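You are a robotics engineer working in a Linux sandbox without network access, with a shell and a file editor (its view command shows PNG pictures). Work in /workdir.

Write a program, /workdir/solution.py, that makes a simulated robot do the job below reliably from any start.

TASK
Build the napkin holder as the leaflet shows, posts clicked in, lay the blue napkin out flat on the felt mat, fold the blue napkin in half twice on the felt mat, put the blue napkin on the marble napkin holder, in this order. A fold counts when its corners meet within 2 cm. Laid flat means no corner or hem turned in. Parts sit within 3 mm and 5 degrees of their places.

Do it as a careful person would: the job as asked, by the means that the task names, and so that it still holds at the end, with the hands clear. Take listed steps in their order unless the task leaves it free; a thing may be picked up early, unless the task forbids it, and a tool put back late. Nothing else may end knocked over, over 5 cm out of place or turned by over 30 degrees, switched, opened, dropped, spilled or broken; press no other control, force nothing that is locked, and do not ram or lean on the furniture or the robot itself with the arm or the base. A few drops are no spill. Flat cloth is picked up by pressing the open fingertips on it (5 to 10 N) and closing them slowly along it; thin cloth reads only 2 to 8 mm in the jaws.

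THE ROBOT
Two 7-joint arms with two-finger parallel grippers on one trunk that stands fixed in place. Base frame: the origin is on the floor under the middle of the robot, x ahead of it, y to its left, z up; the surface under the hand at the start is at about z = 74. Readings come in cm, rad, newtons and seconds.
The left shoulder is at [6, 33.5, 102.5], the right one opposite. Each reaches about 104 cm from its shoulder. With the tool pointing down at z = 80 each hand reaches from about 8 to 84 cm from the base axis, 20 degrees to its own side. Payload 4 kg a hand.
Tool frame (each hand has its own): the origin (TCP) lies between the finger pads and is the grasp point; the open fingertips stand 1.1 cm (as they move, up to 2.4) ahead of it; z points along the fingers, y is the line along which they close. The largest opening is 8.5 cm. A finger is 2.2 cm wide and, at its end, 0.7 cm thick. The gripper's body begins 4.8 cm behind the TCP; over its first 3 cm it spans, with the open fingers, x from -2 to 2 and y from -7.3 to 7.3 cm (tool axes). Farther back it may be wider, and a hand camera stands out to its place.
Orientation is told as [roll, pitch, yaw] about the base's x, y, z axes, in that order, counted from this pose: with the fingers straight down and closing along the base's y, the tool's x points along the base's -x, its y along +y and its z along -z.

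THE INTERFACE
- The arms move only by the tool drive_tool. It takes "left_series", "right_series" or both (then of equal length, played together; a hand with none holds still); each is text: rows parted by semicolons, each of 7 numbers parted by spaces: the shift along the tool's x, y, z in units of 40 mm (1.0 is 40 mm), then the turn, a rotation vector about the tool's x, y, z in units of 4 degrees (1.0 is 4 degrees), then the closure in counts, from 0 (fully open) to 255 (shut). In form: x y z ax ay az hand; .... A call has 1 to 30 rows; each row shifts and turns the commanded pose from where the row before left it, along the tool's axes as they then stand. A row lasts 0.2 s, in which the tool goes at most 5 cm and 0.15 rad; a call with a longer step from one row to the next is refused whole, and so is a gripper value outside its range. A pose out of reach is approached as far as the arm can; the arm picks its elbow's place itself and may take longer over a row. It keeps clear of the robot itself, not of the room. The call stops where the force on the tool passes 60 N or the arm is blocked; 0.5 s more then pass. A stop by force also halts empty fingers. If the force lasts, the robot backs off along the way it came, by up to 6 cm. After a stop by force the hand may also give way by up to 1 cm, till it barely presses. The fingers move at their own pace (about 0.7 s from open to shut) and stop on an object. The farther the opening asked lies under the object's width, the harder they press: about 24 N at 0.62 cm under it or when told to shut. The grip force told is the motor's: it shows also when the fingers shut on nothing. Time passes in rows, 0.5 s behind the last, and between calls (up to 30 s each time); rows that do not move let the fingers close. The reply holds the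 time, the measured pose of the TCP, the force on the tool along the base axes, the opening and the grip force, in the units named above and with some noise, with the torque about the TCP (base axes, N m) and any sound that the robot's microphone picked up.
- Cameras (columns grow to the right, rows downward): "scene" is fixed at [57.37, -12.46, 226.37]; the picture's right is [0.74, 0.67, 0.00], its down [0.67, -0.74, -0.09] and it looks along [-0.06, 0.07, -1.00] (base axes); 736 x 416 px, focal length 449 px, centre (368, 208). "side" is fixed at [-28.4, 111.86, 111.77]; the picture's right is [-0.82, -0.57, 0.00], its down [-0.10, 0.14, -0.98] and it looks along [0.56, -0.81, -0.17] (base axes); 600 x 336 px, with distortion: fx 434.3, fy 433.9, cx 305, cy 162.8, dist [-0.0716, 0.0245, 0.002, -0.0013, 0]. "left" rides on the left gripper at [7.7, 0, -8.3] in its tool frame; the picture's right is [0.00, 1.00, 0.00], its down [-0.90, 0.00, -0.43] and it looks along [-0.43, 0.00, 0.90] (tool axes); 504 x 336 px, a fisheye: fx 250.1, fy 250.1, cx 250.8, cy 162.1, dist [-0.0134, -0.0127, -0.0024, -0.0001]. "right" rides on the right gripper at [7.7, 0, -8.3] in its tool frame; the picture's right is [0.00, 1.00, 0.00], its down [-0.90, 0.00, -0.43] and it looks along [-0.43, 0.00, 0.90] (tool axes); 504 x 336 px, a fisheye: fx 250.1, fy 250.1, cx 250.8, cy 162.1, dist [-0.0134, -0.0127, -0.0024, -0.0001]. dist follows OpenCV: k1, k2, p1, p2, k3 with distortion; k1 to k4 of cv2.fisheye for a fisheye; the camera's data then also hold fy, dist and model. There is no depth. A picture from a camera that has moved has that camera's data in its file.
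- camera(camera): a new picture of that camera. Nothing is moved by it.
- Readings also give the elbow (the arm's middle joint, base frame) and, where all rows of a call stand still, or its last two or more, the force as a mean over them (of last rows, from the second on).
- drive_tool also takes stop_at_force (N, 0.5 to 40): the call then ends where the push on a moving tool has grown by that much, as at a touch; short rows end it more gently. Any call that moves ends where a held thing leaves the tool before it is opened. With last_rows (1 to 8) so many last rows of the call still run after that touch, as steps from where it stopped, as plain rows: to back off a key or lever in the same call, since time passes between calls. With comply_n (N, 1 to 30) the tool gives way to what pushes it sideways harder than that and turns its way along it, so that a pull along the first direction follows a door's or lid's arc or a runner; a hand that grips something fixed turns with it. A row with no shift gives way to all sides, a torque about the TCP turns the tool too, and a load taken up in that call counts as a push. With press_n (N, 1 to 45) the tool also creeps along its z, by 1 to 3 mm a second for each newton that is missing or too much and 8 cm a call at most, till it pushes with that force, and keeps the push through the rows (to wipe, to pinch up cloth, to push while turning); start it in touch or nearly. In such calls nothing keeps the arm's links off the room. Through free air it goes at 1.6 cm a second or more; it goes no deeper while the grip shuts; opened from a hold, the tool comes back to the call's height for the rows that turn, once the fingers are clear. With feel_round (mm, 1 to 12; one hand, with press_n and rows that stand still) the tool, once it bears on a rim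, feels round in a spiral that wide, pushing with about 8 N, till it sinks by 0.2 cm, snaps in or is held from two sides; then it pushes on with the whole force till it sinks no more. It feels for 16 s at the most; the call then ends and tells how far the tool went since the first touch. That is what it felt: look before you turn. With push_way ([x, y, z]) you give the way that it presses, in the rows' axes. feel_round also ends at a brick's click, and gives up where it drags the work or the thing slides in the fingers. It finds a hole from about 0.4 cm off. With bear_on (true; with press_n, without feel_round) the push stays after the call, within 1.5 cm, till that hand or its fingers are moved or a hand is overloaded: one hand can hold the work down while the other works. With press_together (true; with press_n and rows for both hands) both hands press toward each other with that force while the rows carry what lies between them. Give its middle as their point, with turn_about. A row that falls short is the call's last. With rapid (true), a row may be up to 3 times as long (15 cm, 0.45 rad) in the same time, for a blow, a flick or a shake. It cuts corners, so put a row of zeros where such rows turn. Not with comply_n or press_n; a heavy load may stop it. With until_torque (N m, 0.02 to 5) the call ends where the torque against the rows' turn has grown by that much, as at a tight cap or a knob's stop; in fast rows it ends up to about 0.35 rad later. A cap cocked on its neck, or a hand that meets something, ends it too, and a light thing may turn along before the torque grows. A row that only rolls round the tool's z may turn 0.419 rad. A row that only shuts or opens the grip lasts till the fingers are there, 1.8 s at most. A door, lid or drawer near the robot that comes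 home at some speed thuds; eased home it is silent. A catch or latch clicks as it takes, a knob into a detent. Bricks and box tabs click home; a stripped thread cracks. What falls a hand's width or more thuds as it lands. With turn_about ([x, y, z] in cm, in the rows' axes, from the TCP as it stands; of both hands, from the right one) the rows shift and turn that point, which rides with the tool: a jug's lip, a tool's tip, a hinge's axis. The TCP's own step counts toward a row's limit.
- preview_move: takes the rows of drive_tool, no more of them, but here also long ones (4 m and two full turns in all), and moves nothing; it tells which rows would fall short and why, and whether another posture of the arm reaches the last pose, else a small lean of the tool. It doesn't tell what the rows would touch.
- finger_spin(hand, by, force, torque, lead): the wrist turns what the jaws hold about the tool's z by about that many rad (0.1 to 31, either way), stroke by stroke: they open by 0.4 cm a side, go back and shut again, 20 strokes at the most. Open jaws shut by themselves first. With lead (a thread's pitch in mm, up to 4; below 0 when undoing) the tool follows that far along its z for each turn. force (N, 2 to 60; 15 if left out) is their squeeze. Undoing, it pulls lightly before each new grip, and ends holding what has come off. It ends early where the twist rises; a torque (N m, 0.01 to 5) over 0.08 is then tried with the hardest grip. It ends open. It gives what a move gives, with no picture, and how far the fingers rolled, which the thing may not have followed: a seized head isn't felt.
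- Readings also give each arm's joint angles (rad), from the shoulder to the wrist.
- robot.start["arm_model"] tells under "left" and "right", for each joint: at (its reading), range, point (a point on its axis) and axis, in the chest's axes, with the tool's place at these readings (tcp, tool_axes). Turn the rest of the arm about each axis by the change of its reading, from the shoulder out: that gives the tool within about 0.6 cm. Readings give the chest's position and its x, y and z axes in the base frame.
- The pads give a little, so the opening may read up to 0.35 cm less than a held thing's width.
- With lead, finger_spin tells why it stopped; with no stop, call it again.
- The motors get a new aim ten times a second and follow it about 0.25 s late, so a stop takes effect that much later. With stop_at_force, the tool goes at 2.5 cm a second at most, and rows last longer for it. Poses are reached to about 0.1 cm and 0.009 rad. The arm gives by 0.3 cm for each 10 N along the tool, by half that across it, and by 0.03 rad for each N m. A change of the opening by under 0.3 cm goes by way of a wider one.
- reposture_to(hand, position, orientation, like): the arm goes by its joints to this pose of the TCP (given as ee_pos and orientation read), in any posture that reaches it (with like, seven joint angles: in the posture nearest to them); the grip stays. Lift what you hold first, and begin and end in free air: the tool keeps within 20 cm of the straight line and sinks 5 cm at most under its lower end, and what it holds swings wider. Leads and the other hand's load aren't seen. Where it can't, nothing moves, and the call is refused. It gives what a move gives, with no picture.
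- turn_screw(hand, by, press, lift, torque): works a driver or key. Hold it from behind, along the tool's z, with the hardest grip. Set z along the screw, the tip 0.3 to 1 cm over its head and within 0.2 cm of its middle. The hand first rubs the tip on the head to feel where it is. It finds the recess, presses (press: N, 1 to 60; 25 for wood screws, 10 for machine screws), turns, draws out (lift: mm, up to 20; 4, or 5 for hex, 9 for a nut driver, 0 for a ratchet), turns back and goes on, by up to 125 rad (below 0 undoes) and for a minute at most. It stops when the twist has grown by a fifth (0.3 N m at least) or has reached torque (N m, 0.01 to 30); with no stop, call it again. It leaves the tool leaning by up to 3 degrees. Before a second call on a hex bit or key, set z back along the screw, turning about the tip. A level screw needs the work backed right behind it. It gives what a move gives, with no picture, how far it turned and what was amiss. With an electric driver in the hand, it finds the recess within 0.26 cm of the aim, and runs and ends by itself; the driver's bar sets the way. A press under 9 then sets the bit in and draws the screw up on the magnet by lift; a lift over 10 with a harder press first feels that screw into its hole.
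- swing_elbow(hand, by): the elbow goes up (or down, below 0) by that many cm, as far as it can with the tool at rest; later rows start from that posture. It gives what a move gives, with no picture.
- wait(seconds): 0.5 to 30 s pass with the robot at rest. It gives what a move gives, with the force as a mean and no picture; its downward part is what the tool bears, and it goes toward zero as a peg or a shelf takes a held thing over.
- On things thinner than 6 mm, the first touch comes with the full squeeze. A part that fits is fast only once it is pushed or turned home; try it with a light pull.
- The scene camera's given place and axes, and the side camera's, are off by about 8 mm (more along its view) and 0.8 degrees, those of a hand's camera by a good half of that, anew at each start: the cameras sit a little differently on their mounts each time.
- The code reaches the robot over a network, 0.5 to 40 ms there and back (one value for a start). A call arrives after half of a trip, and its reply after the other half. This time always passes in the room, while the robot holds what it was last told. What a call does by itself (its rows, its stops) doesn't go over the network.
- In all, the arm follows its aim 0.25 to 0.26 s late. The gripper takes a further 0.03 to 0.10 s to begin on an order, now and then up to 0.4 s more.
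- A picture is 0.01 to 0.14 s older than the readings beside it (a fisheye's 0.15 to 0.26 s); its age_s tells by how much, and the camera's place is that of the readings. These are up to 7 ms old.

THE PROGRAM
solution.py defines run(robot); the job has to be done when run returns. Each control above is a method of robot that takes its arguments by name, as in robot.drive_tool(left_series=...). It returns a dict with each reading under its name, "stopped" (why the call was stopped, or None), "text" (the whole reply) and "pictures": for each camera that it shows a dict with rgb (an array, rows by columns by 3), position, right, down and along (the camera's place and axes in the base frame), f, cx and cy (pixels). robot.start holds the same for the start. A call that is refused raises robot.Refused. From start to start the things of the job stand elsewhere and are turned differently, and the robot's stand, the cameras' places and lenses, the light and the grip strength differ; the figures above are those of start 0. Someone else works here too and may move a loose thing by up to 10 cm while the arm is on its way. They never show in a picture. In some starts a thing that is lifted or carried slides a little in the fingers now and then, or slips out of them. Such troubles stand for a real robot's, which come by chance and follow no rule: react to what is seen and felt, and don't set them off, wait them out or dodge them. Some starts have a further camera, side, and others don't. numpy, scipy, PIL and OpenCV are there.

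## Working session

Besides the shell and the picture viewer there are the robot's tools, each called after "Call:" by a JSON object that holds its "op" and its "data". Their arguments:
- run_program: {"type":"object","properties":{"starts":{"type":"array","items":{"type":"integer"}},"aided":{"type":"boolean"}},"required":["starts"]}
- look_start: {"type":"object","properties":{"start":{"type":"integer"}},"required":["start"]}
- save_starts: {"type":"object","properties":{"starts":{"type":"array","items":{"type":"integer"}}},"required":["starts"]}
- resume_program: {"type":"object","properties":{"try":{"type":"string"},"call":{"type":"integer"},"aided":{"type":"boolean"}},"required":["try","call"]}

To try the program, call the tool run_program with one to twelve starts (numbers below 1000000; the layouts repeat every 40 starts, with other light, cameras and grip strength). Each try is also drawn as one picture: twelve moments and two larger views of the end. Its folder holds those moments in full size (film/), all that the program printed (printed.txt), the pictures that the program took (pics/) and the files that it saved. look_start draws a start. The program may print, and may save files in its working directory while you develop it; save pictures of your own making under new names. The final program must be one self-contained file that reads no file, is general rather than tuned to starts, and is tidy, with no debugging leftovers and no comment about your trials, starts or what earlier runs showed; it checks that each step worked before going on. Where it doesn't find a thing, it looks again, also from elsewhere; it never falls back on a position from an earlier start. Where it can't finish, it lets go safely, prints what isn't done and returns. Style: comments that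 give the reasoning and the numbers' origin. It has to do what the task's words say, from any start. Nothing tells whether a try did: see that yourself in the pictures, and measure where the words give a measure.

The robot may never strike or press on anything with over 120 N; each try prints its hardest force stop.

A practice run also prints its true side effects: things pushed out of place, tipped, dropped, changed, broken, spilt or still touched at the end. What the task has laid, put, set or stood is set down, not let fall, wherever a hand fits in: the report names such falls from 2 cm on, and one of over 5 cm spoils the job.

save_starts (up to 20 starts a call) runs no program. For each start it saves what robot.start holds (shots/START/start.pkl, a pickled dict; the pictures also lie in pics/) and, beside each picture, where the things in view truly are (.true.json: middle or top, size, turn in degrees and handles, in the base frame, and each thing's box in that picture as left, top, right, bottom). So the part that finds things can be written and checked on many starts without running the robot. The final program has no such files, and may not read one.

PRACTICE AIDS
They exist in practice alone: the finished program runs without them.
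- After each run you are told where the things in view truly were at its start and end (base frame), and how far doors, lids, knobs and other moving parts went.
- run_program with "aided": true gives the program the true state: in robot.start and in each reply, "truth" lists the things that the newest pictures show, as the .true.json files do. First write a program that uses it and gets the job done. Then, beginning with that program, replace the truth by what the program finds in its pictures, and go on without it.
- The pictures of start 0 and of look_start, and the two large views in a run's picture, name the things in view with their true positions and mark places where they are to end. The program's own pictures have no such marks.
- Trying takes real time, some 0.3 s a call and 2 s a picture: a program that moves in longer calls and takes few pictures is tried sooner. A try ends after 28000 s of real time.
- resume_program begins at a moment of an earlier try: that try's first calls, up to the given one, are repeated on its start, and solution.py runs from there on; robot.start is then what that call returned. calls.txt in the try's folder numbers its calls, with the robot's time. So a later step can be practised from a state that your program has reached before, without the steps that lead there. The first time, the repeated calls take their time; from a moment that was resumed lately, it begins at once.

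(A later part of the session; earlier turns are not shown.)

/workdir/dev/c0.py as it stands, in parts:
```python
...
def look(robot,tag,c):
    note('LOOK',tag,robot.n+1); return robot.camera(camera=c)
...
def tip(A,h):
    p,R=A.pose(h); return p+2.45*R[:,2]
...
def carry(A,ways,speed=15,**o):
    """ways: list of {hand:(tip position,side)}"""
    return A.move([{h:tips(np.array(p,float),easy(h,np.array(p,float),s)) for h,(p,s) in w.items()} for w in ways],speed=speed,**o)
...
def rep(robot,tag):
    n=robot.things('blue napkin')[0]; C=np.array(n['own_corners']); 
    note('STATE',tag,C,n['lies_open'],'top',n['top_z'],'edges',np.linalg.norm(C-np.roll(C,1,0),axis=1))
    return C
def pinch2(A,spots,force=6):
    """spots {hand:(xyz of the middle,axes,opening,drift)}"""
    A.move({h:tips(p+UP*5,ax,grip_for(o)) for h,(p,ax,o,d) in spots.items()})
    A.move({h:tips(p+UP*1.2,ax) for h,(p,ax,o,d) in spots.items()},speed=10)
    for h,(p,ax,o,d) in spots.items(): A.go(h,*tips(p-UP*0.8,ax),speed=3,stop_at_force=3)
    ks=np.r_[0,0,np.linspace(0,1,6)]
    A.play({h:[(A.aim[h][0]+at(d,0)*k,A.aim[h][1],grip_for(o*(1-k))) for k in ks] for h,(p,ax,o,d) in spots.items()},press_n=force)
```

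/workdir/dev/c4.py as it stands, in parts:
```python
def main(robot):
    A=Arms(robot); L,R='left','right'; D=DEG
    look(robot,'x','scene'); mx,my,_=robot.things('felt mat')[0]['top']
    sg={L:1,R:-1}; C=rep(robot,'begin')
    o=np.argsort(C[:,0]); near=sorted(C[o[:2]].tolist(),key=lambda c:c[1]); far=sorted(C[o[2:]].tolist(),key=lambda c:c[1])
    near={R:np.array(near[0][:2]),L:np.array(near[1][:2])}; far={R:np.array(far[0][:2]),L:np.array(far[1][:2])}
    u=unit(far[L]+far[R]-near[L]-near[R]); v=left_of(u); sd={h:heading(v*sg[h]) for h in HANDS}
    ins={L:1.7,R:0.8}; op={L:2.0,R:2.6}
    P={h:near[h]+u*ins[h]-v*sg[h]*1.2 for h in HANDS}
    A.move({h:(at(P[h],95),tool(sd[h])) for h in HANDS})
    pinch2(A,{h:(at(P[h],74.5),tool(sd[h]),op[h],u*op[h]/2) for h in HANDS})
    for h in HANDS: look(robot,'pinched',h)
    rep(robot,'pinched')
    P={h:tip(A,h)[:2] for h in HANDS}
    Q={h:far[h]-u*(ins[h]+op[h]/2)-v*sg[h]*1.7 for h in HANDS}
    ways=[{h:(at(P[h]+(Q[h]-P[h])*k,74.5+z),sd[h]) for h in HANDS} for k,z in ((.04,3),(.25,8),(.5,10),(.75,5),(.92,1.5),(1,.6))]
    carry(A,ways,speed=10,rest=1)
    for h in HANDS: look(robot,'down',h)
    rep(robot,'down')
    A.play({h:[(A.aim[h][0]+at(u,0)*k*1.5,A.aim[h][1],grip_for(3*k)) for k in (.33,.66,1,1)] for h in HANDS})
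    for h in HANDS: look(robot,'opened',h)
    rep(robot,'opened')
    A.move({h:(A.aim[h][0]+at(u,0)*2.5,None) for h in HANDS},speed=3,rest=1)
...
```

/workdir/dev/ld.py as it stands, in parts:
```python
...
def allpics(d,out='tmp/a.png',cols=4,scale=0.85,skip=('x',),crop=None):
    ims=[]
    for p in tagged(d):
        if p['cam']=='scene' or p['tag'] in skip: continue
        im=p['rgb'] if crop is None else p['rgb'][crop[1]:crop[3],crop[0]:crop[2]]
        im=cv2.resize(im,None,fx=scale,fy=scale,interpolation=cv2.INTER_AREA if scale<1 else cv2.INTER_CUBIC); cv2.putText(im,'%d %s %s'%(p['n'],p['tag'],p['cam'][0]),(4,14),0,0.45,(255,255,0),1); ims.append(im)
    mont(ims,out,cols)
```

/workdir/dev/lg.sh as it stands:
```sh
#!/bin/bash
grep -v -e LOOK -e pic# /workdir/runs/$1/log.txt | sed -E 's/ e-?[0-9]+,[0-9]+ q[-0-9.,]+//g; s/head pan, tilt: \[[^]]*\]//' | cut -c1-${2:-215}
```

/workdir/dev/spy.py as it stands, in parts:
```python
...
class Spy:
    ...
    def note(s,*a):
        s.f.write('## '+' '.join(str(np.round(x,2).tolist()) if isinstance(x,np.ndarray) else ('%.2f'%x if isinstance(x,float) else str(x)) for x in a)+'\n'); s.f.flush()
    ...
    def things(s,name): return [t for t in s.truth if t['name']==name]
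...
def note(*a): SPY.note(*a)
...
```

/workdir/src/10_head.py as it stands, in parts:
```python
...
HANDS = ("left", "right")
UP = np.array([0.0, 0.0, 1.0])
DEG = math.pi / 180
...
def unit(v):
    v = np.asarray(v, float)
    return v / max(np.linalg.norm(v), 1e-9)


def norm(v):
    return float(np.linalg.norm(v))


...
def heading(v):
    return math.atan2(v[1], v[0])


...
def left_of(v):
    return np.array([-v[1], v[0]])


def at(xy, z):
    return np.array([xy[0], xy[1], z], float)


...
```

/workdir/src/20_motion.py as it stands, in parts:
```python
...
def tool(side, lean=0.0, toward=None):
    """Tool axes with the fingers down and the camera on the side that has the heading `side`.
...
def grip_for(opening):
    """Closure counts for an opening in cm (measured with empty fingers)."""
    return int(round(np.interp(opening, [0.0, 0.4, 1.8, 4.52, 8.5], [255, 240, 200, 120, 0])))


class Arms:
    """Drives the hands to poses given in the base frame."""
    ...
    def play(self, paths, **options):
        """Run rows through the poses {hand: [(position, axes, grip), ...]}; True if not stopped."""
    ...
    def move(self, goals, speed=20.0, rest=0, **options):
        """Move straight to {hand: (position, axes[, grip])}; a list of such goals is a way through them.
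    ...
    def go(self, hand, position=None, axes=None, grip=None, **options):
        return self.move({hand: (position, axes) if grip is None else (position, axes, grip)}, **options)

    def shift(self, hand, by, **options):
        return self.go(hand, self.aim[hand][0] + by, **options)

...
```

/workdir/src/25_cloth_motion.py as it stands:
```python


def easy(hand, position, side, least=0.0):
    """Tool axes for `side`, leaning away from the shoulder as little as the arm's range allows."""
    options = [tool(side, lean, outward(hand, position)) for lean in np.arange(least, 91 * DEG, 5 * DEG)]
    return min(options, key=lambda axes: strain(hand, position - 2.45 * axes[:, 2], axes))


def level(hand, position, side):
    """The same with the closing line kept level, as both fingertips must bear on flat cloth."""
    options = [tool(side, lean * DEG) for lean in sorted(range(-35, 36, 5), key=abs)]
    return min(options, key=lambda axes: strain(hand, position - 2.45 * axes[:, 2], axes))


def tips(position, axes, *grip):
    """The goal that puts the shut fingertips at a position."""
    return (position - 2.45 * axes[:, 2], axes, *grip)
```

View /workdir/tmp/a.png

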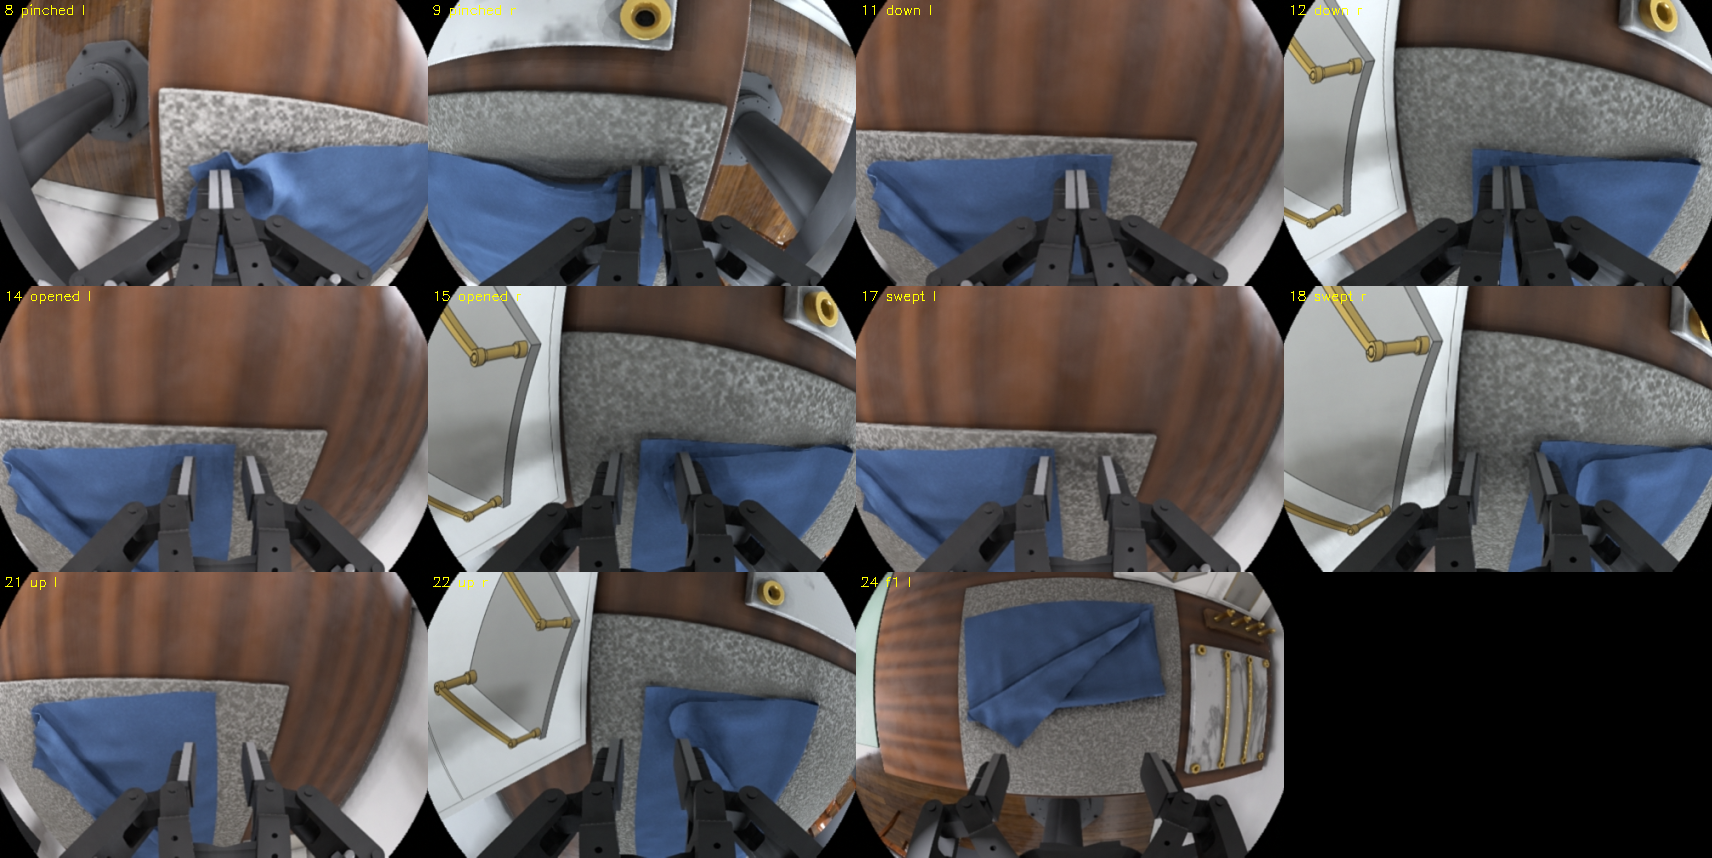

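```bash
cd /workdir; sed -i 's/ins={L:1.7,R:0.8}; op={L:2.0,R:2.6}/ins={L:2.0,R:0.8}; op={L:3.2,R:3.0}/; s/,u\*op\[h\]\/2) for h in HANDS})/,u*0) for h in HANDS})/; s/far\[h\]-u\*(ins\[h\]+op\[h\]\/2)/far[h]-u*(ins[h]+op[h]\/2-0.5)/' dev/c4.py
cat src/10_head.py src/20_motion.py src/25_cloth_motion.py dev/spy.py dev/c0.py dev/c4.py > solution.py; python3 -c "import solution"
```

```text
(no output)
```

Call:
{"op": "resume_program", "data": {"try": "010_start1", "call": 162, "aided": true}}

```text
start 1: the program ran to its end; ended at 270 s after 24 calls; force stops 0; side effects: none; picture: runs/012_start1/film.png
truly, at the start (base frame, cm): brass rail middle [63.0, -22.7, 75.0], turned -171.0 degrees; brass rail middle [56.7, -2.1, 75.0], turned -150.0 degrees; brass post middle [78.1, -34.2, 78.3], turned 89.0 degrees; brass post middle [78.0, -39.7, 78.3], turned 89.0 degrees; brass post middle [77.9, -45.2, 78.3], turned 89.0 degrees; brass post middle [77.9, -50.7, 78.3], turned 89.0 degrees; blue napkin middle [71.1, 32.0, 75.9], its own corners [[64.8, 30.7, 74.3], [72.5, 20.6, 74.2], [68.6, 38.1, 77.1], [67.8, 43.5, 74.1]], 19% lying open; felt mat top [62.8, -3.0, 74.5], turned -90.0 degrees; marble napkin holder top [58.5, -40.0, 75.5], turned -90.0 degrees; napkin holder middle [58.5, -40.0, 75.4], turned -90.0 degrees; post block middle [78.0, -42.4, 74.8], turned -1.0 degrees; napkin holder leaflet middle [92.9, -33.1, 87.3], turned -93.0 degrees
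truly, at the end (base frame, cm): brass rail middle [58.4, -44.1, 76.1], turned 180.0 degrees; brass rail middle [58.4, -35.9, 76.1], turned -180.0 degrees; brass post middle [78.1, -34.2, 78.3], turned 89.0 degrees; brass post middle [78.0, -39.7, 78.3], turned 89.0 degrees; brass post middle [77.9, -45.2, 78.3], turned 89.0 degrees; brass post middle [77.9, -50.7, 78.3], turned 89.0 degrees; blue napkin middle [69.2, -0.7, 74.8], its own corners [[70.1, 16.6, 75.4], [78.9, -18.2, 74.9], [78.5, -18.5, 74.7], [75.4, 18.0, 74.8]], 47% lying open; felt mat top [62.8, -3.0, 74.5], turned -90.0 degrees; marble napkin holder top [58.5, -40.0, 75.5], turned -90.0 degrees; napkin holder middle [58.5, -40.0, 75.4], turned -90.0 degrees
```

```bash
cd /workdir; r=$(ls runs | tail -1); python3 -c "
from dev.ld import *
allpics('runs/$r',crop=(92,60,412,300),scale=1,cols=5)"; dev/lg.sh $r | grep -e STATE -e press_n -e '^10 '
cat > dev/c5.py <<'E'
def main(robot):
    A=Arms(robot); L,R='left','right'; D=DEG
    look(robot,'x','scene'); mx,my,_=robot.things('felt mat')[0]['top']
    sg={L:1,R:-1}; C=rep(robot,'begin')
    o=np.argsort(C[:,0]); near=sorted(C[o[:2]].tolist(),key=lambda c:c[1]); far=sorted(C[o[2:]].tolist(),key=lambda c:c[1])
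    near={R:np.array(near[0][:2]),L:np.array(near[1][:2])}; far={R:np.array(far[0][:2]),L:np.array(far[1][:2])}
    u=unit(far[L]+far[R]-near[L]-near[R]); v=left_of(u); sd=heading(u)
    ins={L:2.0,R:1.0}; op={L:3.0,R:3.0}
    P={h:far[h]-u*0.8-v*sg[h]*ins[h] for h in HANDS}
    A.move({h:tips(at(P[h],90),tool(sd,15*D)) for h in HANDS})
    pinch2(A,{h:(at(P[h],74.8),tool(sd,15*D),op[h],-v*sg[h]*op[h]/2*0.8) for h in HANDS})
    for h in HANDS: look(robot,'pinched',h)
    rep(robot,'pinched')
    P={h:tip(A,h)[:2] for h in HANDS}; mid=(near[L]+near[R])/2; d=norm(P[L]-P[R])
    Q={h:mid+u*1.5+v*sg[h]*d/2 for h in HANDS}
    A.move([{h:tips(at(P[h]+(Q[h]-P[h])*k,74.5+z),tool(sd,t*D)) for h in HANDS} for k,z,t in ((.04,3,15),(.25,8,25),(.5,10,40),(.75,5,50),(.92,2.2,55),(1,1.5,55))],speed=10,rest=1)
    for h in HANDS: look(robot,'down',h)
    rep(robot,'down')
    A.move({h:(None,None,grip_for(3)) for h in HANDS},rest=2)
    for h in HANDS: look(robot,'opened',h)
    rep(robot,'opened')
    A.move({h:(A.aim[h][0]-at(u,0)*3,None) for h in HANDS},speed=3,rest=1)
    for h in HANDS: look(robot,'swept',h)
    rep(robot,'swept')
    A.move({h:(A.aim[h][0]+UP*8,tool(sd)) for h in HANDS},rest=2)
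    for h in HANDS: look(robot,'up',h)
    A.move({R:([40,-30,100],tool(0)),L:([mx-18,my,100],tool(0,20*D),0)},rest=2); look(robot,'f1',L)
    C=rep(robot,'f1'); note('F1 AT',robot.n)
E
cat src/10_head.py src/20_motion.py src/25_cloth_motion.py dev/spy.py dev/c0.py dev/c5.py > solution.py
```

```text
## STATE begin [[42.8, 13.6, 74.6], [43.8, -20.9, 75.3], [78.7, -18.9, 75.0], [76.6, 17.6, 74.7]] 0.92 top 76.80 edges [34.04, 34.52, 34.96, 36.56]
7 255.7 (43) drive {'press_n': 6} | L [45.12, 12.69, 77.08] [0.1, -0.3, -85.5] F[-0.9, 0.4, 5.8] o0.22/26 | R [44.75, -19.63, 77.03] [-0.5, -0.1, 95.1] F[0.5, 0.5, 5.7] o0.73/3 
## STATE pinched [[44.8, 13.9, 74.5], [44.6, -20.4, 76.0], [78.7, -18.5, 75.0], [75.3, 17.9, 74.7]] 0.91 top 76.50 edges [30.76, 34.33, 34.17, 36.56]
10 261.1 (71) drive  | L [73.36, 15.77, 77.5] [4.8, -1.5, -84.9] F[-0.3, 0.3, 0.4] o0.22/26 | R [76.43, -17.62, 77.23] [-4.2, -0.5, 94.8] F[-0.6, 1.3, 1.8] o0.16/22 
## STATE down [[70.6, 17.2, 75.0], [76.6, -18.3, 76.3], [78.5, -18.5, 74.9], [75.4, 18.0, 74.8]] 0.47 top 76.50 edges [4.87, 36.03, 2.37, 36.63]
## STATE opened [[70.3, 17.0, 75.1], [78.3, -18.2, 75.1], [78.5, -18.5, 74.7], [75.4, 18.0, 74.7]] 0.47 top 76.60 edges [5.21, 36.1, 0.54, 36.63]
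## STATE swept [[70.1, 16.6, 75.4], [78.9, -18.1, 74.5], [78.5, -18.5, 74.5], [75.4, 18.0, 74.8]] 0.47 top 76.70 edges [5.51, 35.81, 0.57, 36.63]
## STATE f1 [[70.1, 16.6, 75.4], [78.9, -18.2, 74.9], [78.5, -18.5, 74.7], [75.4, 18.0, 74.8]] 0.47 top 76.70 edges [5.51, 35.9, 0.54, 36.63]
```

View /workdir/tmp/a.png

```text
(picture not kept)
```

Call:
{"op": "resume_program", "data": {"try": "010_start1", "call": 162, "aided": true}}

```text
start 1: the program ran to its end; ended at 266 s after 23 calls; force stops 0; side effects: none; picture: runs/013_start1/film.png
truly, at the start (base frame, cm): brass rail middle [63.0, -22.7, 75.0], turned -171.0 degrees; brass rail middle [56.7, -2.1, 75.0], turned -150.0 degrees; brass post middle [78.1, -34.2, 78.3], turned 89.0 degrees; brass post middle [78.0, -39.7, 78.3], turned 89.0 degrees; brass post middle [77.9, -45.2, 78.3], turned 89.0 degrees; brass post middle [77.9, -50.7, 78.3], turned 89.0 degrees; blue napkin middle [71.1, 32.0, 75.9], its own corners [[64.8, 30.7, 74.3], [72.5, 20.6, 74.2], [68.6, 38.1, 77.1], [67.8, 43.5, 74.1]], 19% lying open; felt mat top [62.8, -3.0, 74.5], turned -90.0 degrees; marble napkin holder top [58.5, -40.0, 75.5], turned -90.0 degrees; napkin holder middle [58.5, -40.0, 75.4], turned -90.0 degrees; post block middle [78.0, -42.4, 74.8], turned -1.0 degrees; napkin holder leaflet middle [92.9, -33.1, 87.3], turned -93.0 degrees
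truly, at the end (base frame, cm): brass rail middle [58.4, -44.1, 76.1], turned 180.0 degrees; brass rail middle [58.4, -35.9, 76.1], turned -180.0 degrees; brass post middle [78.1, -34.2, 78.3], turned 89.0 degrees; brass post middle [78.0, -39.7, 78.3], turned 89.0 degrees; brass post middle [77.9, -45.2, 78.3], turned 89.0 degrees; brass post middle [77.9, -50.7, 78.3], turned 89.0 degrees; blue napkin middle [53.1, -2.2, 74.9], its own corners [[42.7, 13.6, 74.7], [43.8, -20.9, 75.2], [50.6, -18.4, 78.5], [49.6, 14.8, 76.4]], 50% lying open; felt mat top [62.8, -3.0, 74.5], turned -90.0 degrees; marble napkin holder top [58.5, -40.0, 75.5], turned -90.0 degrees; napkin holder middle [58.5, -40.0, 75.4], turned -90.0 degrees; post block middle [78.0, -42.4, 74.8], turned -1.0 degrees
```

```bash
cd /workdir; r=$(ls runs | tail -1); python3 -c "
from dev.ld import *
allpics('runs/$r',out='tmp/b.png',crop=(92,60,412,300),scale=1,cols=5)"; dev/lg.sh $r | grep -e STATE -e press_n -e '^10 '
```

```text
## STATE begin [[42.8, 13.6, 74.6], [43.8, -20.9, 75.3], [78.7, -18.9, 75.0], [76.6, 17.6, 74.7]] 0.92 top 76.80 edges [34.04, 34.52, 34.96, 36.56]
7 250.7 (19) drive {'press_n': 6} | L [75.76, 14.7, 77.21] [-0.1, 15.4, -174.7] F[-0.5, 2.3, 6.2] o0.87/30 | R [77.49, -16.88, 77.16] [0.2, 15.3, -175.0] F[0.6, -3.0, 6.6] o0.32/4 
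## STATE pinched [[42.7, 13.6, 74.6], [43.9, -20.9, 75.3], [78.3, -16.7, 76.0], [76.6, 16.8, 74.6]] 0.91 top 76.40 edges [34.05, 34.53, 34.66, 33.57]
10 259.7 (53) drive  | L [46.69, 12.58, 79.43] [-0.1, 52.3, -175.4] F[0.3, 0.3, -0.9] o0.17/9 | R [50.21, -19.03, 79.76] [-0.6, 51.3, -175.4] F[-0.4, 0.9, 0.3] o0.15/30 right hand out of reach, approached as far as 
## STATE down [[42.7, 13.6, 74.6], [43.9, -20.9, 75.3], [51.5, -18.9, 79.3], [48.6, 14.5, 77.8]] 0.49 top 79.30 edges [6.77, 34.53, 8.82, 33.56]
## STATE opened [[42.7, 13.6, 74.7], [43.8, -20.9, 75.2], [50.6, -18.4, 78.5], [49.6, 14.8, 76.4]] 0.50 top 78.50 edges [7.21, 34.52, 7.96, 33.28]
## STATE swept [[42.7, 13.6, 74.7], [43.8, -20.9, 75.2], [50.6, -18.4, 78.5], [49.6, 14.8, 76.4]] 0.50 top 78.50 edges [7.21, 34.52, 7.96, 33.28]
## STATE f1 [[42.7, 13.6, 74.7], [43.8, -20.9, 75.2], [50.6, -18.4, 78.5], [49.6, 14.8, 76.4]] 0.50 top 78.50 edges [7.21, 34.52, 7.96, 33.28]
```

View /workdir/tmp/b.png

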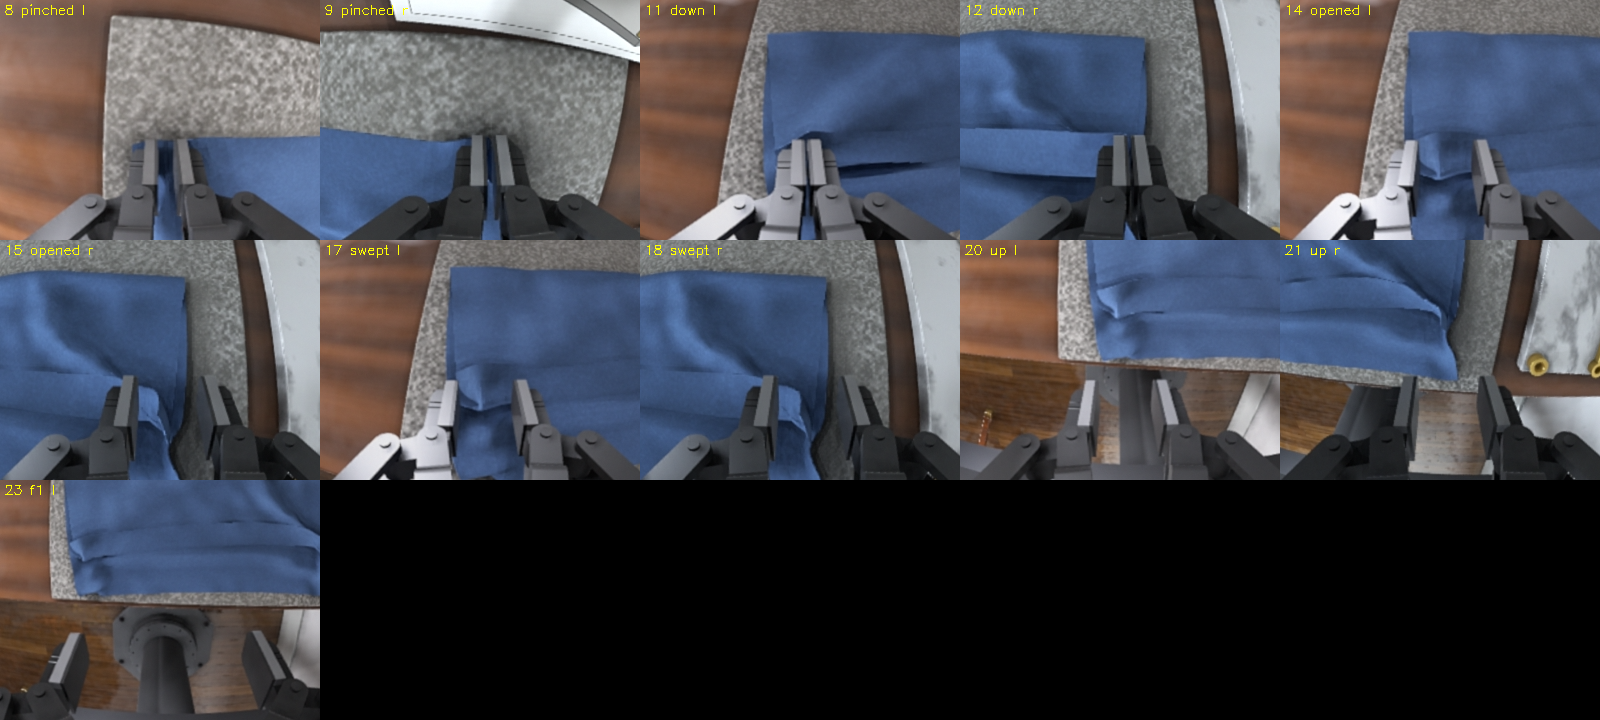

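```bash
cd /workdir; cat >> dev/c0.py <<'E'
def hem_pinch(A,spots,force=6,op=3.0,deep=2.3):
    """spots {hand:(xyz on the hem, inward unit, axes)}; the inner finger stays put."""
    P={h:p+at(u,0)*(deep-op/2) for h,(p,u,ax) in spots.items()}
    A.move({h:tips(P[h]+UP*5,ax,grip_for(op)) for h,(p,u,ax) in spots.items()})
    A.move({h:tips(P[h]+UP*1.3,ax) for h,(p,u,ax) in spots.items()},speed=10)
    for h,(p,u,ax) in spots.items(): A.go(h,*tips(P[h]-UP*0.8,ax),speed=3,stop_at_force=3)
    ks=np.r_[0,0,np.linspace(0,1,9)[1:]]
    A.play({h:[(A.aim[h][0]+at(u,0)*k*op/2*0.9,A.aim[h][1],grip_for(op*(1-k))) for k in ks] for h,(p,u,ax) in spots.items()},press_n=force)
    A.move({h:(A.aim[h][0]+UP*0.35,None) for h in spots},rest=2)
def let_go(A,hands,u):
    A.play({h:[(A.aim[h][0]+at(u,0)*k*1.5,A.aim[h][1],grip_for(3*min(k,1))) for k in (.33,.66,1,1.33,1.66,2)] for h in hands})
def sides(C):
    o=np.argsort(C[:,0]); near=sorted(C[o[:2]].tolist(),key=lambda c:c[1]); far=sorted(C[o[2:]].tolist(),key=lambda c:c[1])
    return {'right':np.array(near[0][:2]),'left':np.array(near[1][:2])},{'right':np.array(far[0][:2]),'left':np.array(far[1][:2])}
E
cat > dev/c6.py <<'E'
def main(robot):
    A=Arms(robot); L,R='left','right'; D=DEG
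    look(robot,'x','scene'); mx,my,_=robot.things('felt mat')[0]['top']
    sg={L:1,R:-1}; C=rep(robot,'begin'); near,far=sides(C)
    u=unit(far[L]+far[R]-near[L]-near[R]); v=left_of(u); sd={h:heading(v*sg[h]) for h in HANDS}
    P={h:near[h]-v*sg[h]*1.2 for h in HANDS}
    A.move({h:(at(P[h],95),tool(sd[h])) for h in HANDS})
    hem_pinch(A,{h:(at(P[h],74.5),u,tool(sd[h])) for h in HANDS})
    for h in HANDS: look(robot,'pinched',h)
    rep(robot,'pinched')
    P={h:tip(A,h)[:2] for h in HANDS}
    Q={h:far[h]-u*1.9-v*sg[h]*1.7 for h in HANDS}
    ways=[{h:(at(P[h]+(Q[h]-P[h])*k,74.5+z),sd[h]) for h in HANDS} for k,z in ((.04,3),(.25,8),(.5,10),(.75,5),(.92,1.5),(1,.55))]
    carry(A,ways,speed=10)
    let_go(A,HANDS,u)
    A.move({h:(A.aim[h][0]+UP*6-at(u,0)*2,None) for h in HANDS},rest=2)
    for h in HANDS: look(robot,'up',h)
    C=rep(robot,'f1'); note('F1 AT',robot.n)
    # drag toward the robot
    mid={h:far[h]-u*17.2-v*sg[h]*4 for h in HANDS}
    A.move({h:tips(at(mid[h],80),tool(sd[h]),255) for h in HANDS})
    A.move({h:tips(at(mid[h],76.0),tool(sd[h])) for h in HANDS},speed=10)
    for h in HANDS: A.shift(h,-UP*2,speed=3,stop_at_force=3)
    for h in HANDS: look(robot,'pressed',h)
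    A.move({h:(A.aim[h][0]-at(u,0)*15,None) for h in HANDS},speed=6,press_n=4)
    A.move({h:(A.aim[h][0]+UP*10,None) for h in HANDS})
    A.move({R:([40,-30,100],tool(0)),L:([mx-18,my,100],tool(0,20*D),0)},rest=2); look(robot,'dragged',L)
    C=rep(robot,'dragged'); note('DRAGGED AT',robot.n)
    fold2(robot,A,C,mx,my)
def fold2(robot,A,C,mx,my):
    L,R='left','right'; D=DEG
    o=np.argsort(C[:,1]); rt=C[o[:2],:2].mean(0); lf=C[o[2:],:2].mean(0)
    u=unit(rt-lf); w=left_of(u); sd=heading(w)
    P={R:lf-w*1.3,L:lf-w*16.7}; Q={R:rt-w*1.3-u*1.9,L:rt-w*16.7-u*1.9}
    ax={R:tool(sd,15*D),L:tool(sd,28*D)}
    A.move({h:tips(at(P[h],88),ax[h]) for h in HANDS})
    hem_pinch(A,{h:(at(P[h]+w*0.7*0,74.85 if h==R else 75.1),u,ax[h]) for h in HANDS})
    for h in HANDS: look(robot,'pinched2',h)
    rep(robot,'pinched2')
    P={h:tip(A,h) for h in HANDS}
    A.move([{h:tips(at(P[h][:2]+(Q[h]-P[h][:2])*k,P[h][2]-0.3+z),ax[h]) for h in HANDS} for k,z in ((.04,3),(.25,8),(.5,10),(.75,5),(.92,1.5),(1,.65))],speed=10)
    for h in HANDS: look(robot,'down2',h)
    rep(robot,'down2')
    let_go(A,HANDS,u)
    A.move({h:(A.aim[h][0]+UP*6-at(u,0)*2,None) for h in HANDS},rest=2)
    for h in HANDS: look(robot,'up2',h)
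    A.move({L:([40,25,100],tool(0)),R:([mx-18,my-8,94],tool(0,20*D),0)},rest=2); look(robot,'f2',R)
    C=rep(robot,'f2'); note('F2 AT',robot.n)
E
cat src/10_head.py src/20_motion.py src/25_cloth_motion.py dev/spy.py dev/c0.py dev/c6.py > solution.py; python3 -c "import solution"
```

```text
(no output)
```

Call:
{"op": "resume_program", "data": {"try": "010_start1", "call": 162, "aided": true}}

```text
start 1: the program ran to its end; ended at 303 s after 43 calls; force stops 0; side effects: none; picture: runs/014_start1/film.png
truly, at the start (base frame, cm): brass rail middle [63.0, -22.7, 75.0], turned -171.0 degrees; brass rail middle [56.7, -2.1, 75.0], turned -150.0 degrees; brass post middle [78.1, -34.2, 78.3], turned 89.0 degrees; brass post middle [78.0, -39.7, 78.3], turned 89.0 degrees; brass post middle [77.9, -45.2, 78.3], turned 89.0 degrees; brass post middle [77.9, -50.7, 78.3], turned 89.0 degrees; blue napkin middle [71.1, 32.0, 75.9], its own corners [[64.8, 30.7, 74.3], [72.5, 20.6, 74.2], [68.6, 38.1, 77.1], [67.8, 43.5, 74.1]], 19% lying open; felt mat top [62.8, -3.0, 74.5], turned -90.0 degrees; marble napkin holder top [58.5, -40.0, 75.5], turned -90.0 degrees; napkin holder middle [58.5, -40.0, 75.4], turned -90.0 degrees; post block middle [78.0, -42.4, 74.8], turned -1.0 degrees; napkin holder leaflet middle [92.9, -33.1, 87.3], turned -93.0 degrees
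truly, at the end (base frame, cm): brass rail middle [58.4, -44.1, 76.1], turned 180.0 degrees; brass rail middle [58.4, -35.9, 76.1], turned -180.0 degrees; brass post middle [78.1, -34.2, 78.3], turned 89.0 degrees; brass post middle [78.0, -39.7, 78.3], turned 89.0 degrees; brass post middle [77.9, -45.2, 78.3], turned 89.0 degrees; brass post middle [77.9, -50.7, 78.3], turned 89.0 degrees; blue napkin middle [69.7, -8.2, 75.4], its own corners [[71.5, -3.3, 79.5], [78.6, -18.0, 75.1], [78.4, -18.8, 74.7], [67.9, -3.6, 77.9]], 24% lying open; felt mat top [62.8, -3.0, 74.5], turned -90.0 degrees; marble napkin holder top [58.5, -40.0, 75.5], turned -90.0 degrees; napkin holder middle [58.5, -40.0, 75.4], turned -90.0 degrees
```

```bash
cd /workdir; r=$(ls runs | tail -1); python3 -c "
from dev.ld import *
allpics('runs/$r',scale=0.8,cols=4)"; dev/lg.sh $r 260
```

```text
## STATE begin [[42.8, 13.6, 74.6], [43.8, -20.9, 75.3], [78.7, -18.9, 75.0], [76.6, 17.6, 74.7]] 0.92 top 76.80 edges [34.04, 34.52, 34.96, 36.56]
2 242.6 (3) drive  | L [42.57, 12.51, 95.12] [0.0, -0.1, -84.7] F[0.8, 0.2, 0.4] o8.49/0 | R [43.38, -19.75, 94.89] [0.2, 0.0, 94.8] F[0.5, -0.2, 0.1] o3.50/0 
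3 244.1 (4) drive  | L [43.43, 12.41, 81.83] [0.1, 0.2, -85.1] F[0.3, 0.4, 0.2] o3.00/0 | R [44.71, -19.72, 82.12] [-0.1, -0.3, 95.4] F[0.7, -0.7, -0.7] o2.95/0 
4 245.0 (6) drive  | L [43.93, 12.48, 78.35] [0.1, 0.3, -85.0] F[-0.6, -0.1, 0.4] o3.00/0 | R [44.69, -19.61, 78.36] [0.0, -0.3, 95.3] F[0.7, -0.2, -0.1] o2.95/0 
5 246.5 (9) drive {'stop_at_force': 3} | L [44.03, 12.64, 76.98] [0.2, 0.3, -85.0] F[-0.3, 0.2, 1.5] o3.00/0 stopped in row 4 (left hand): FORCE
6 248.0 (13) drive {'stop_at_force': 3} | R [44.68, -19.63, 76.99] [-0.1, -0.3, 95.4] F[-1.0, 0.5, 0.5] o2.95/0 stopped in row 4 (right hand): FORCE
7 250.5 (20) drive {'press_n': 6} | L [45.4, 12.61, 77.14] [0.3, 0.1, -85.1] F[-1.9, -1.1, 6.5] o0.25/12 | R [45.96, -19.45, 77.05] [0.0, -0.1, 95.5] F[-2.8, -0.8, 6.9] o0.37/4 
8 251.6 (22) drive  | L [45.44, 12.73, 77.17] [0.3, 0.2, -85.1] F[0.6, -0.4, 1.0] o0.25/12 | R [46.0, -19.56, 77.18] [0.0, -0.1, 95.6] F[-0.6, 0.1, 0.1] o0.14/30 
## STATE pinched [[45.3, 14.1, 74.8], [46.1, -20.3, 76.1], [78.7, -18.9, 75.0], [76.6, 17.6, 74.7]] 0.91 top 76.60 edges [31.5, 34.43, 32.65, 36.56]
11 256.6 (42) drive  | L [74.6, 16.04, 77.39] [4.4, -1.5, -85.1] F[0.2, -1.3, -0.1] o0.25/12 | R [76.43, -17.51, 77.41] [-5.2, -1.0, 94.9] F[-1.1, 1.3, -0.5] o0.14/30 
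12 258.3 (48) drive  | L [77.54, 16.41, 77.24] [4.5, -1.5, -85.0] F[-0.5, -0.3, -0.1] o2.99/0 | R [79.39, -17.29, 77.48] [-5.2, -1.0, 94.8] F[0.1, -0.4, 0.1] o2.95/0 
13 259.7 (51) drive  | L [75.53, 16.01, 83.18] [4.5, -1.5, -85.0] F[0.9, 0.1, -0.1] o2.99/0 | R [77.41, -17.43, 83.54] [-5.2, -1.0, 94.9] F[0.2, -0.9, -0.8] o2.95/0 
## STATE f1 [[80.7, 17.3, 75.9], [78.4, -17.5, 75.3], [78.3, -18.9, 74.7], [77.0, 17.7, 74.6]] 0.46 top 77.30 edges [3.94, 34.88, 1.53, 36.62]
## F1 AT 15
16 261.4 (54) drive  | L [59.77, 12.06, 82.43] [0.2, -0.2, -84.8] F[-0.4, -0.7, 0.5] o0.01/24 | R [61.3, -16.37, 82.25] [0.0, -0.3, 94.7] F[-0.1, 1.0, 0.2] o0.00/24 
17 262.4 (55) drive  | L [59.96, 12.06, 78.34] [0.0, -0.2, -84.8] F[0.0, -0.2, 0.0] o0.01/24 | R [61.31, -16.42, 78.26] [0.2, -0.3, 94.7] F[-0.6, 0.1, -0.3] o0.00/24 
18 263.9 (58) drive {'stop_at_force': 3} | L [59.89, 11.95, 76.89] [0.1, -0.2, -84.8] F[0.4, 1.5, 0.6] o0.01/24 stopped in row 4 (left hand): FORCE
19 265.4 (61) drive {'stop_at_force': 3} | R [61.34, -16.41, 77.04] [0.1, -0.3, 94.7] F[-0.5, 0.4, 0.3] o0.00/25 stopped in row 4 (right hand): FORCE
22 268.6 (66) drive {'press_n': 4} | L [45.22, 10.61, 76.9] [0.4, -0.3, -84.8] F[2.4, 0.2, 3.7] o0.01/25 | R [46.61, -17.78, 76.88] [-0.2, -0.3, 94.8] F[3.5, 0.1, 4.2] o0.00/24 
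23 270.5 (68) drive  | L [45.09, 10.59, 86.61] [0.1, -0.2, -84.8] F[-0.5, -0.2, 0.4] o0.01/24 | R [46.46, -17.91, 86.76] [0.1, -0.3, 94.7] F[0.0, -0.6, -0.8] o0.00/24 
24 273.8 (70) drive  | L [44.59, -3.06, 99.83] [-0.1, 19.6, 180.0] F[-0.2, 0.5, -0.1] o8.50/0 | R [39.95, -29.95, 100.07] [0.0, -0.1, 179.7] F[0.9, 0.0, 0.0] o0.00/25 
## STATE dragged [[80.6, 17.4, 75.9], [78.4, -17.5, 75.3], [78.3, -18.9, 74.7], [77.0, 17.7, 74.6]] 0.46 top 76.80 edges [3.84, 34.97, 1.53, 36.62]
## DRAGGED AT 25
26 278.4 (75) drive  | L [58.9, 15.1, 91.21] [0.2, 26.6, 179.2] F[-0.3, 0.6, 0.2] o8.50/0 | R [69.86, 8.54, 92.06] [-0.1, 12.3, 179.1] F[0.0, -0.1, -0.2] o0.00/24 right hand out of reach, approached as far as the arm can: row 14 (row 14: joint 4 at its end (1 
27 279.6 (76) drive  | L [59.33, 15.53, 89.07] [0.0, 26.9, 179.2] F[-0.2, 0.0, 0.7] o2.96/0 | R [70.03, 8.8, 91.7] [-0.3, 12.5, 179.1] F[-0.6, -0.1, -0.6] o3.02/0 right hand out of reach, approached as far as the arm can: row 1 (row 1: joint 4 at its end (1 is
28 281.2 (77) drive  | L [59.69, 15.93, 86.69] [0.0, 27.3, 179.3] F[-0.1, -0.3, 1.0] o3.03/0 | R [70.47, 9.52, 90.12] [-0.8, 13.1, 179.0] F[0.1, -0.2, -0.1] o3.02/0 right hand out of reach, approached as far as the arm can: row 2 (row 2: joint 4 at its end (1 
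29 286.0 (82) drive {'stop_at_force': 3} | L [60.89, 16.98, 77.11] [0.1, 27.8, 179.3] F[-0.1, 0.4, 0.1] o3.02/0 stopped in row 18 (left hand): FORCE
30 287.2 (85) drive {'stop_at_force': 3} | R [70.75, 9.9, 89.07] [-0.9, 13.5, 179.0] F[-0.1, -0.4, 0.4] o3.02/0 right hand out of reach, approached as far as the arm can: row 3 (row 3: joint 4 at its end (1 is at the shoulder); short by 0.7 cm and 0.0 rad)
31 289.7 (93) drive {'press_n': 6} | L [61.11, 15.87, 77.16] [-0.2, 28.3, 179.6] F[-2.5, 2.9, 4.9] o0.16/8 | R [71.24, 8.57, 86.73] [-1.0, 13.7, 178.9] F[0.3, 0.3, -1.1] o0.00/22 
32 290.9 (96) drive  | L [61.07, 15.56, 77.13] [-0.1, 28.2, 179.4] F[0.1, 0.4, -0.7] o0.13/5 | R [71.32, 8.64, 87.03] [-1.0, 13.7, 178.9] F[-0.3, -0.4, 0.2] o0.00/21 
## STATE pinched2 [[80.6, 17.4, 75.9], [78.4, -17.5, 75.3], [78.3, -18.9, 74.7], [77.0, 17.7, 74.6]] 0.46 top 76.80 edges [3.84, 34.97, 1.53, 36.62]
35 296.1 (121) drive  | L [60.41, -16.05, 77.56] [0.0, 27.7, 179.1] F[0.8, -0.1, 0.7] o0.09/5 | R [76.71, -16.23, 87.29] [0.1, 14.7, 179.4] F[0.7, -0.2, 0.1] o0.00/22 
## STATE down2 [[71.1, -2.8, 79.7], [78.6, -18.0, 75.1], [78.4, -18.8, 74.7], [67.8, -3.9, 77.9]] 0.24 top 79.70 edges [3.92, 17.56, 0.92, 18.56]
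38 297.9 (129) drive  | L [60.45, -19.05, 77.53] [0.1, 27.7, 179.1] F[-0.2, 0.5, -0.2] o2.95/0 | R [76.58, -19.22, 87.35] [0.1, 14.7, 179.3] F[-0.4, -0.2, -0.9] o3.02/0 
39 299.2 (131) drive  | L [60.42, -17.02, 83.52] [0.2, 27.7, 179.1] F[-0.2, -0.5, -0.6] o2.95/0 | R [76.52, -17.09, 93.37] [0.2, 14.8, 179.4] F[-0.5, 0.8, 0.1] o3.02/0 
42 302.8 (135) drive  | L [39.77, 25.21, 100.24] [0.1, -0.3, 179.8] F[-1.0, -0.3, -0.7] o2.95/0 | R [45.02, -10.93, 94.11] [0.1, 19.7, -179.9] F[0.3, -0.4, -0.4] o8.47/0 
## STATE f2 [[71.5, -3.3, 79.5], [78.6, -18.0, 75.1], [78.4, -18.8, 74.7], [67.9, -3.6, 77.9]] 0.24 top 79.50 edges [3.95, 16.91, 0.92, 18.75]
## F2 AT 43
```

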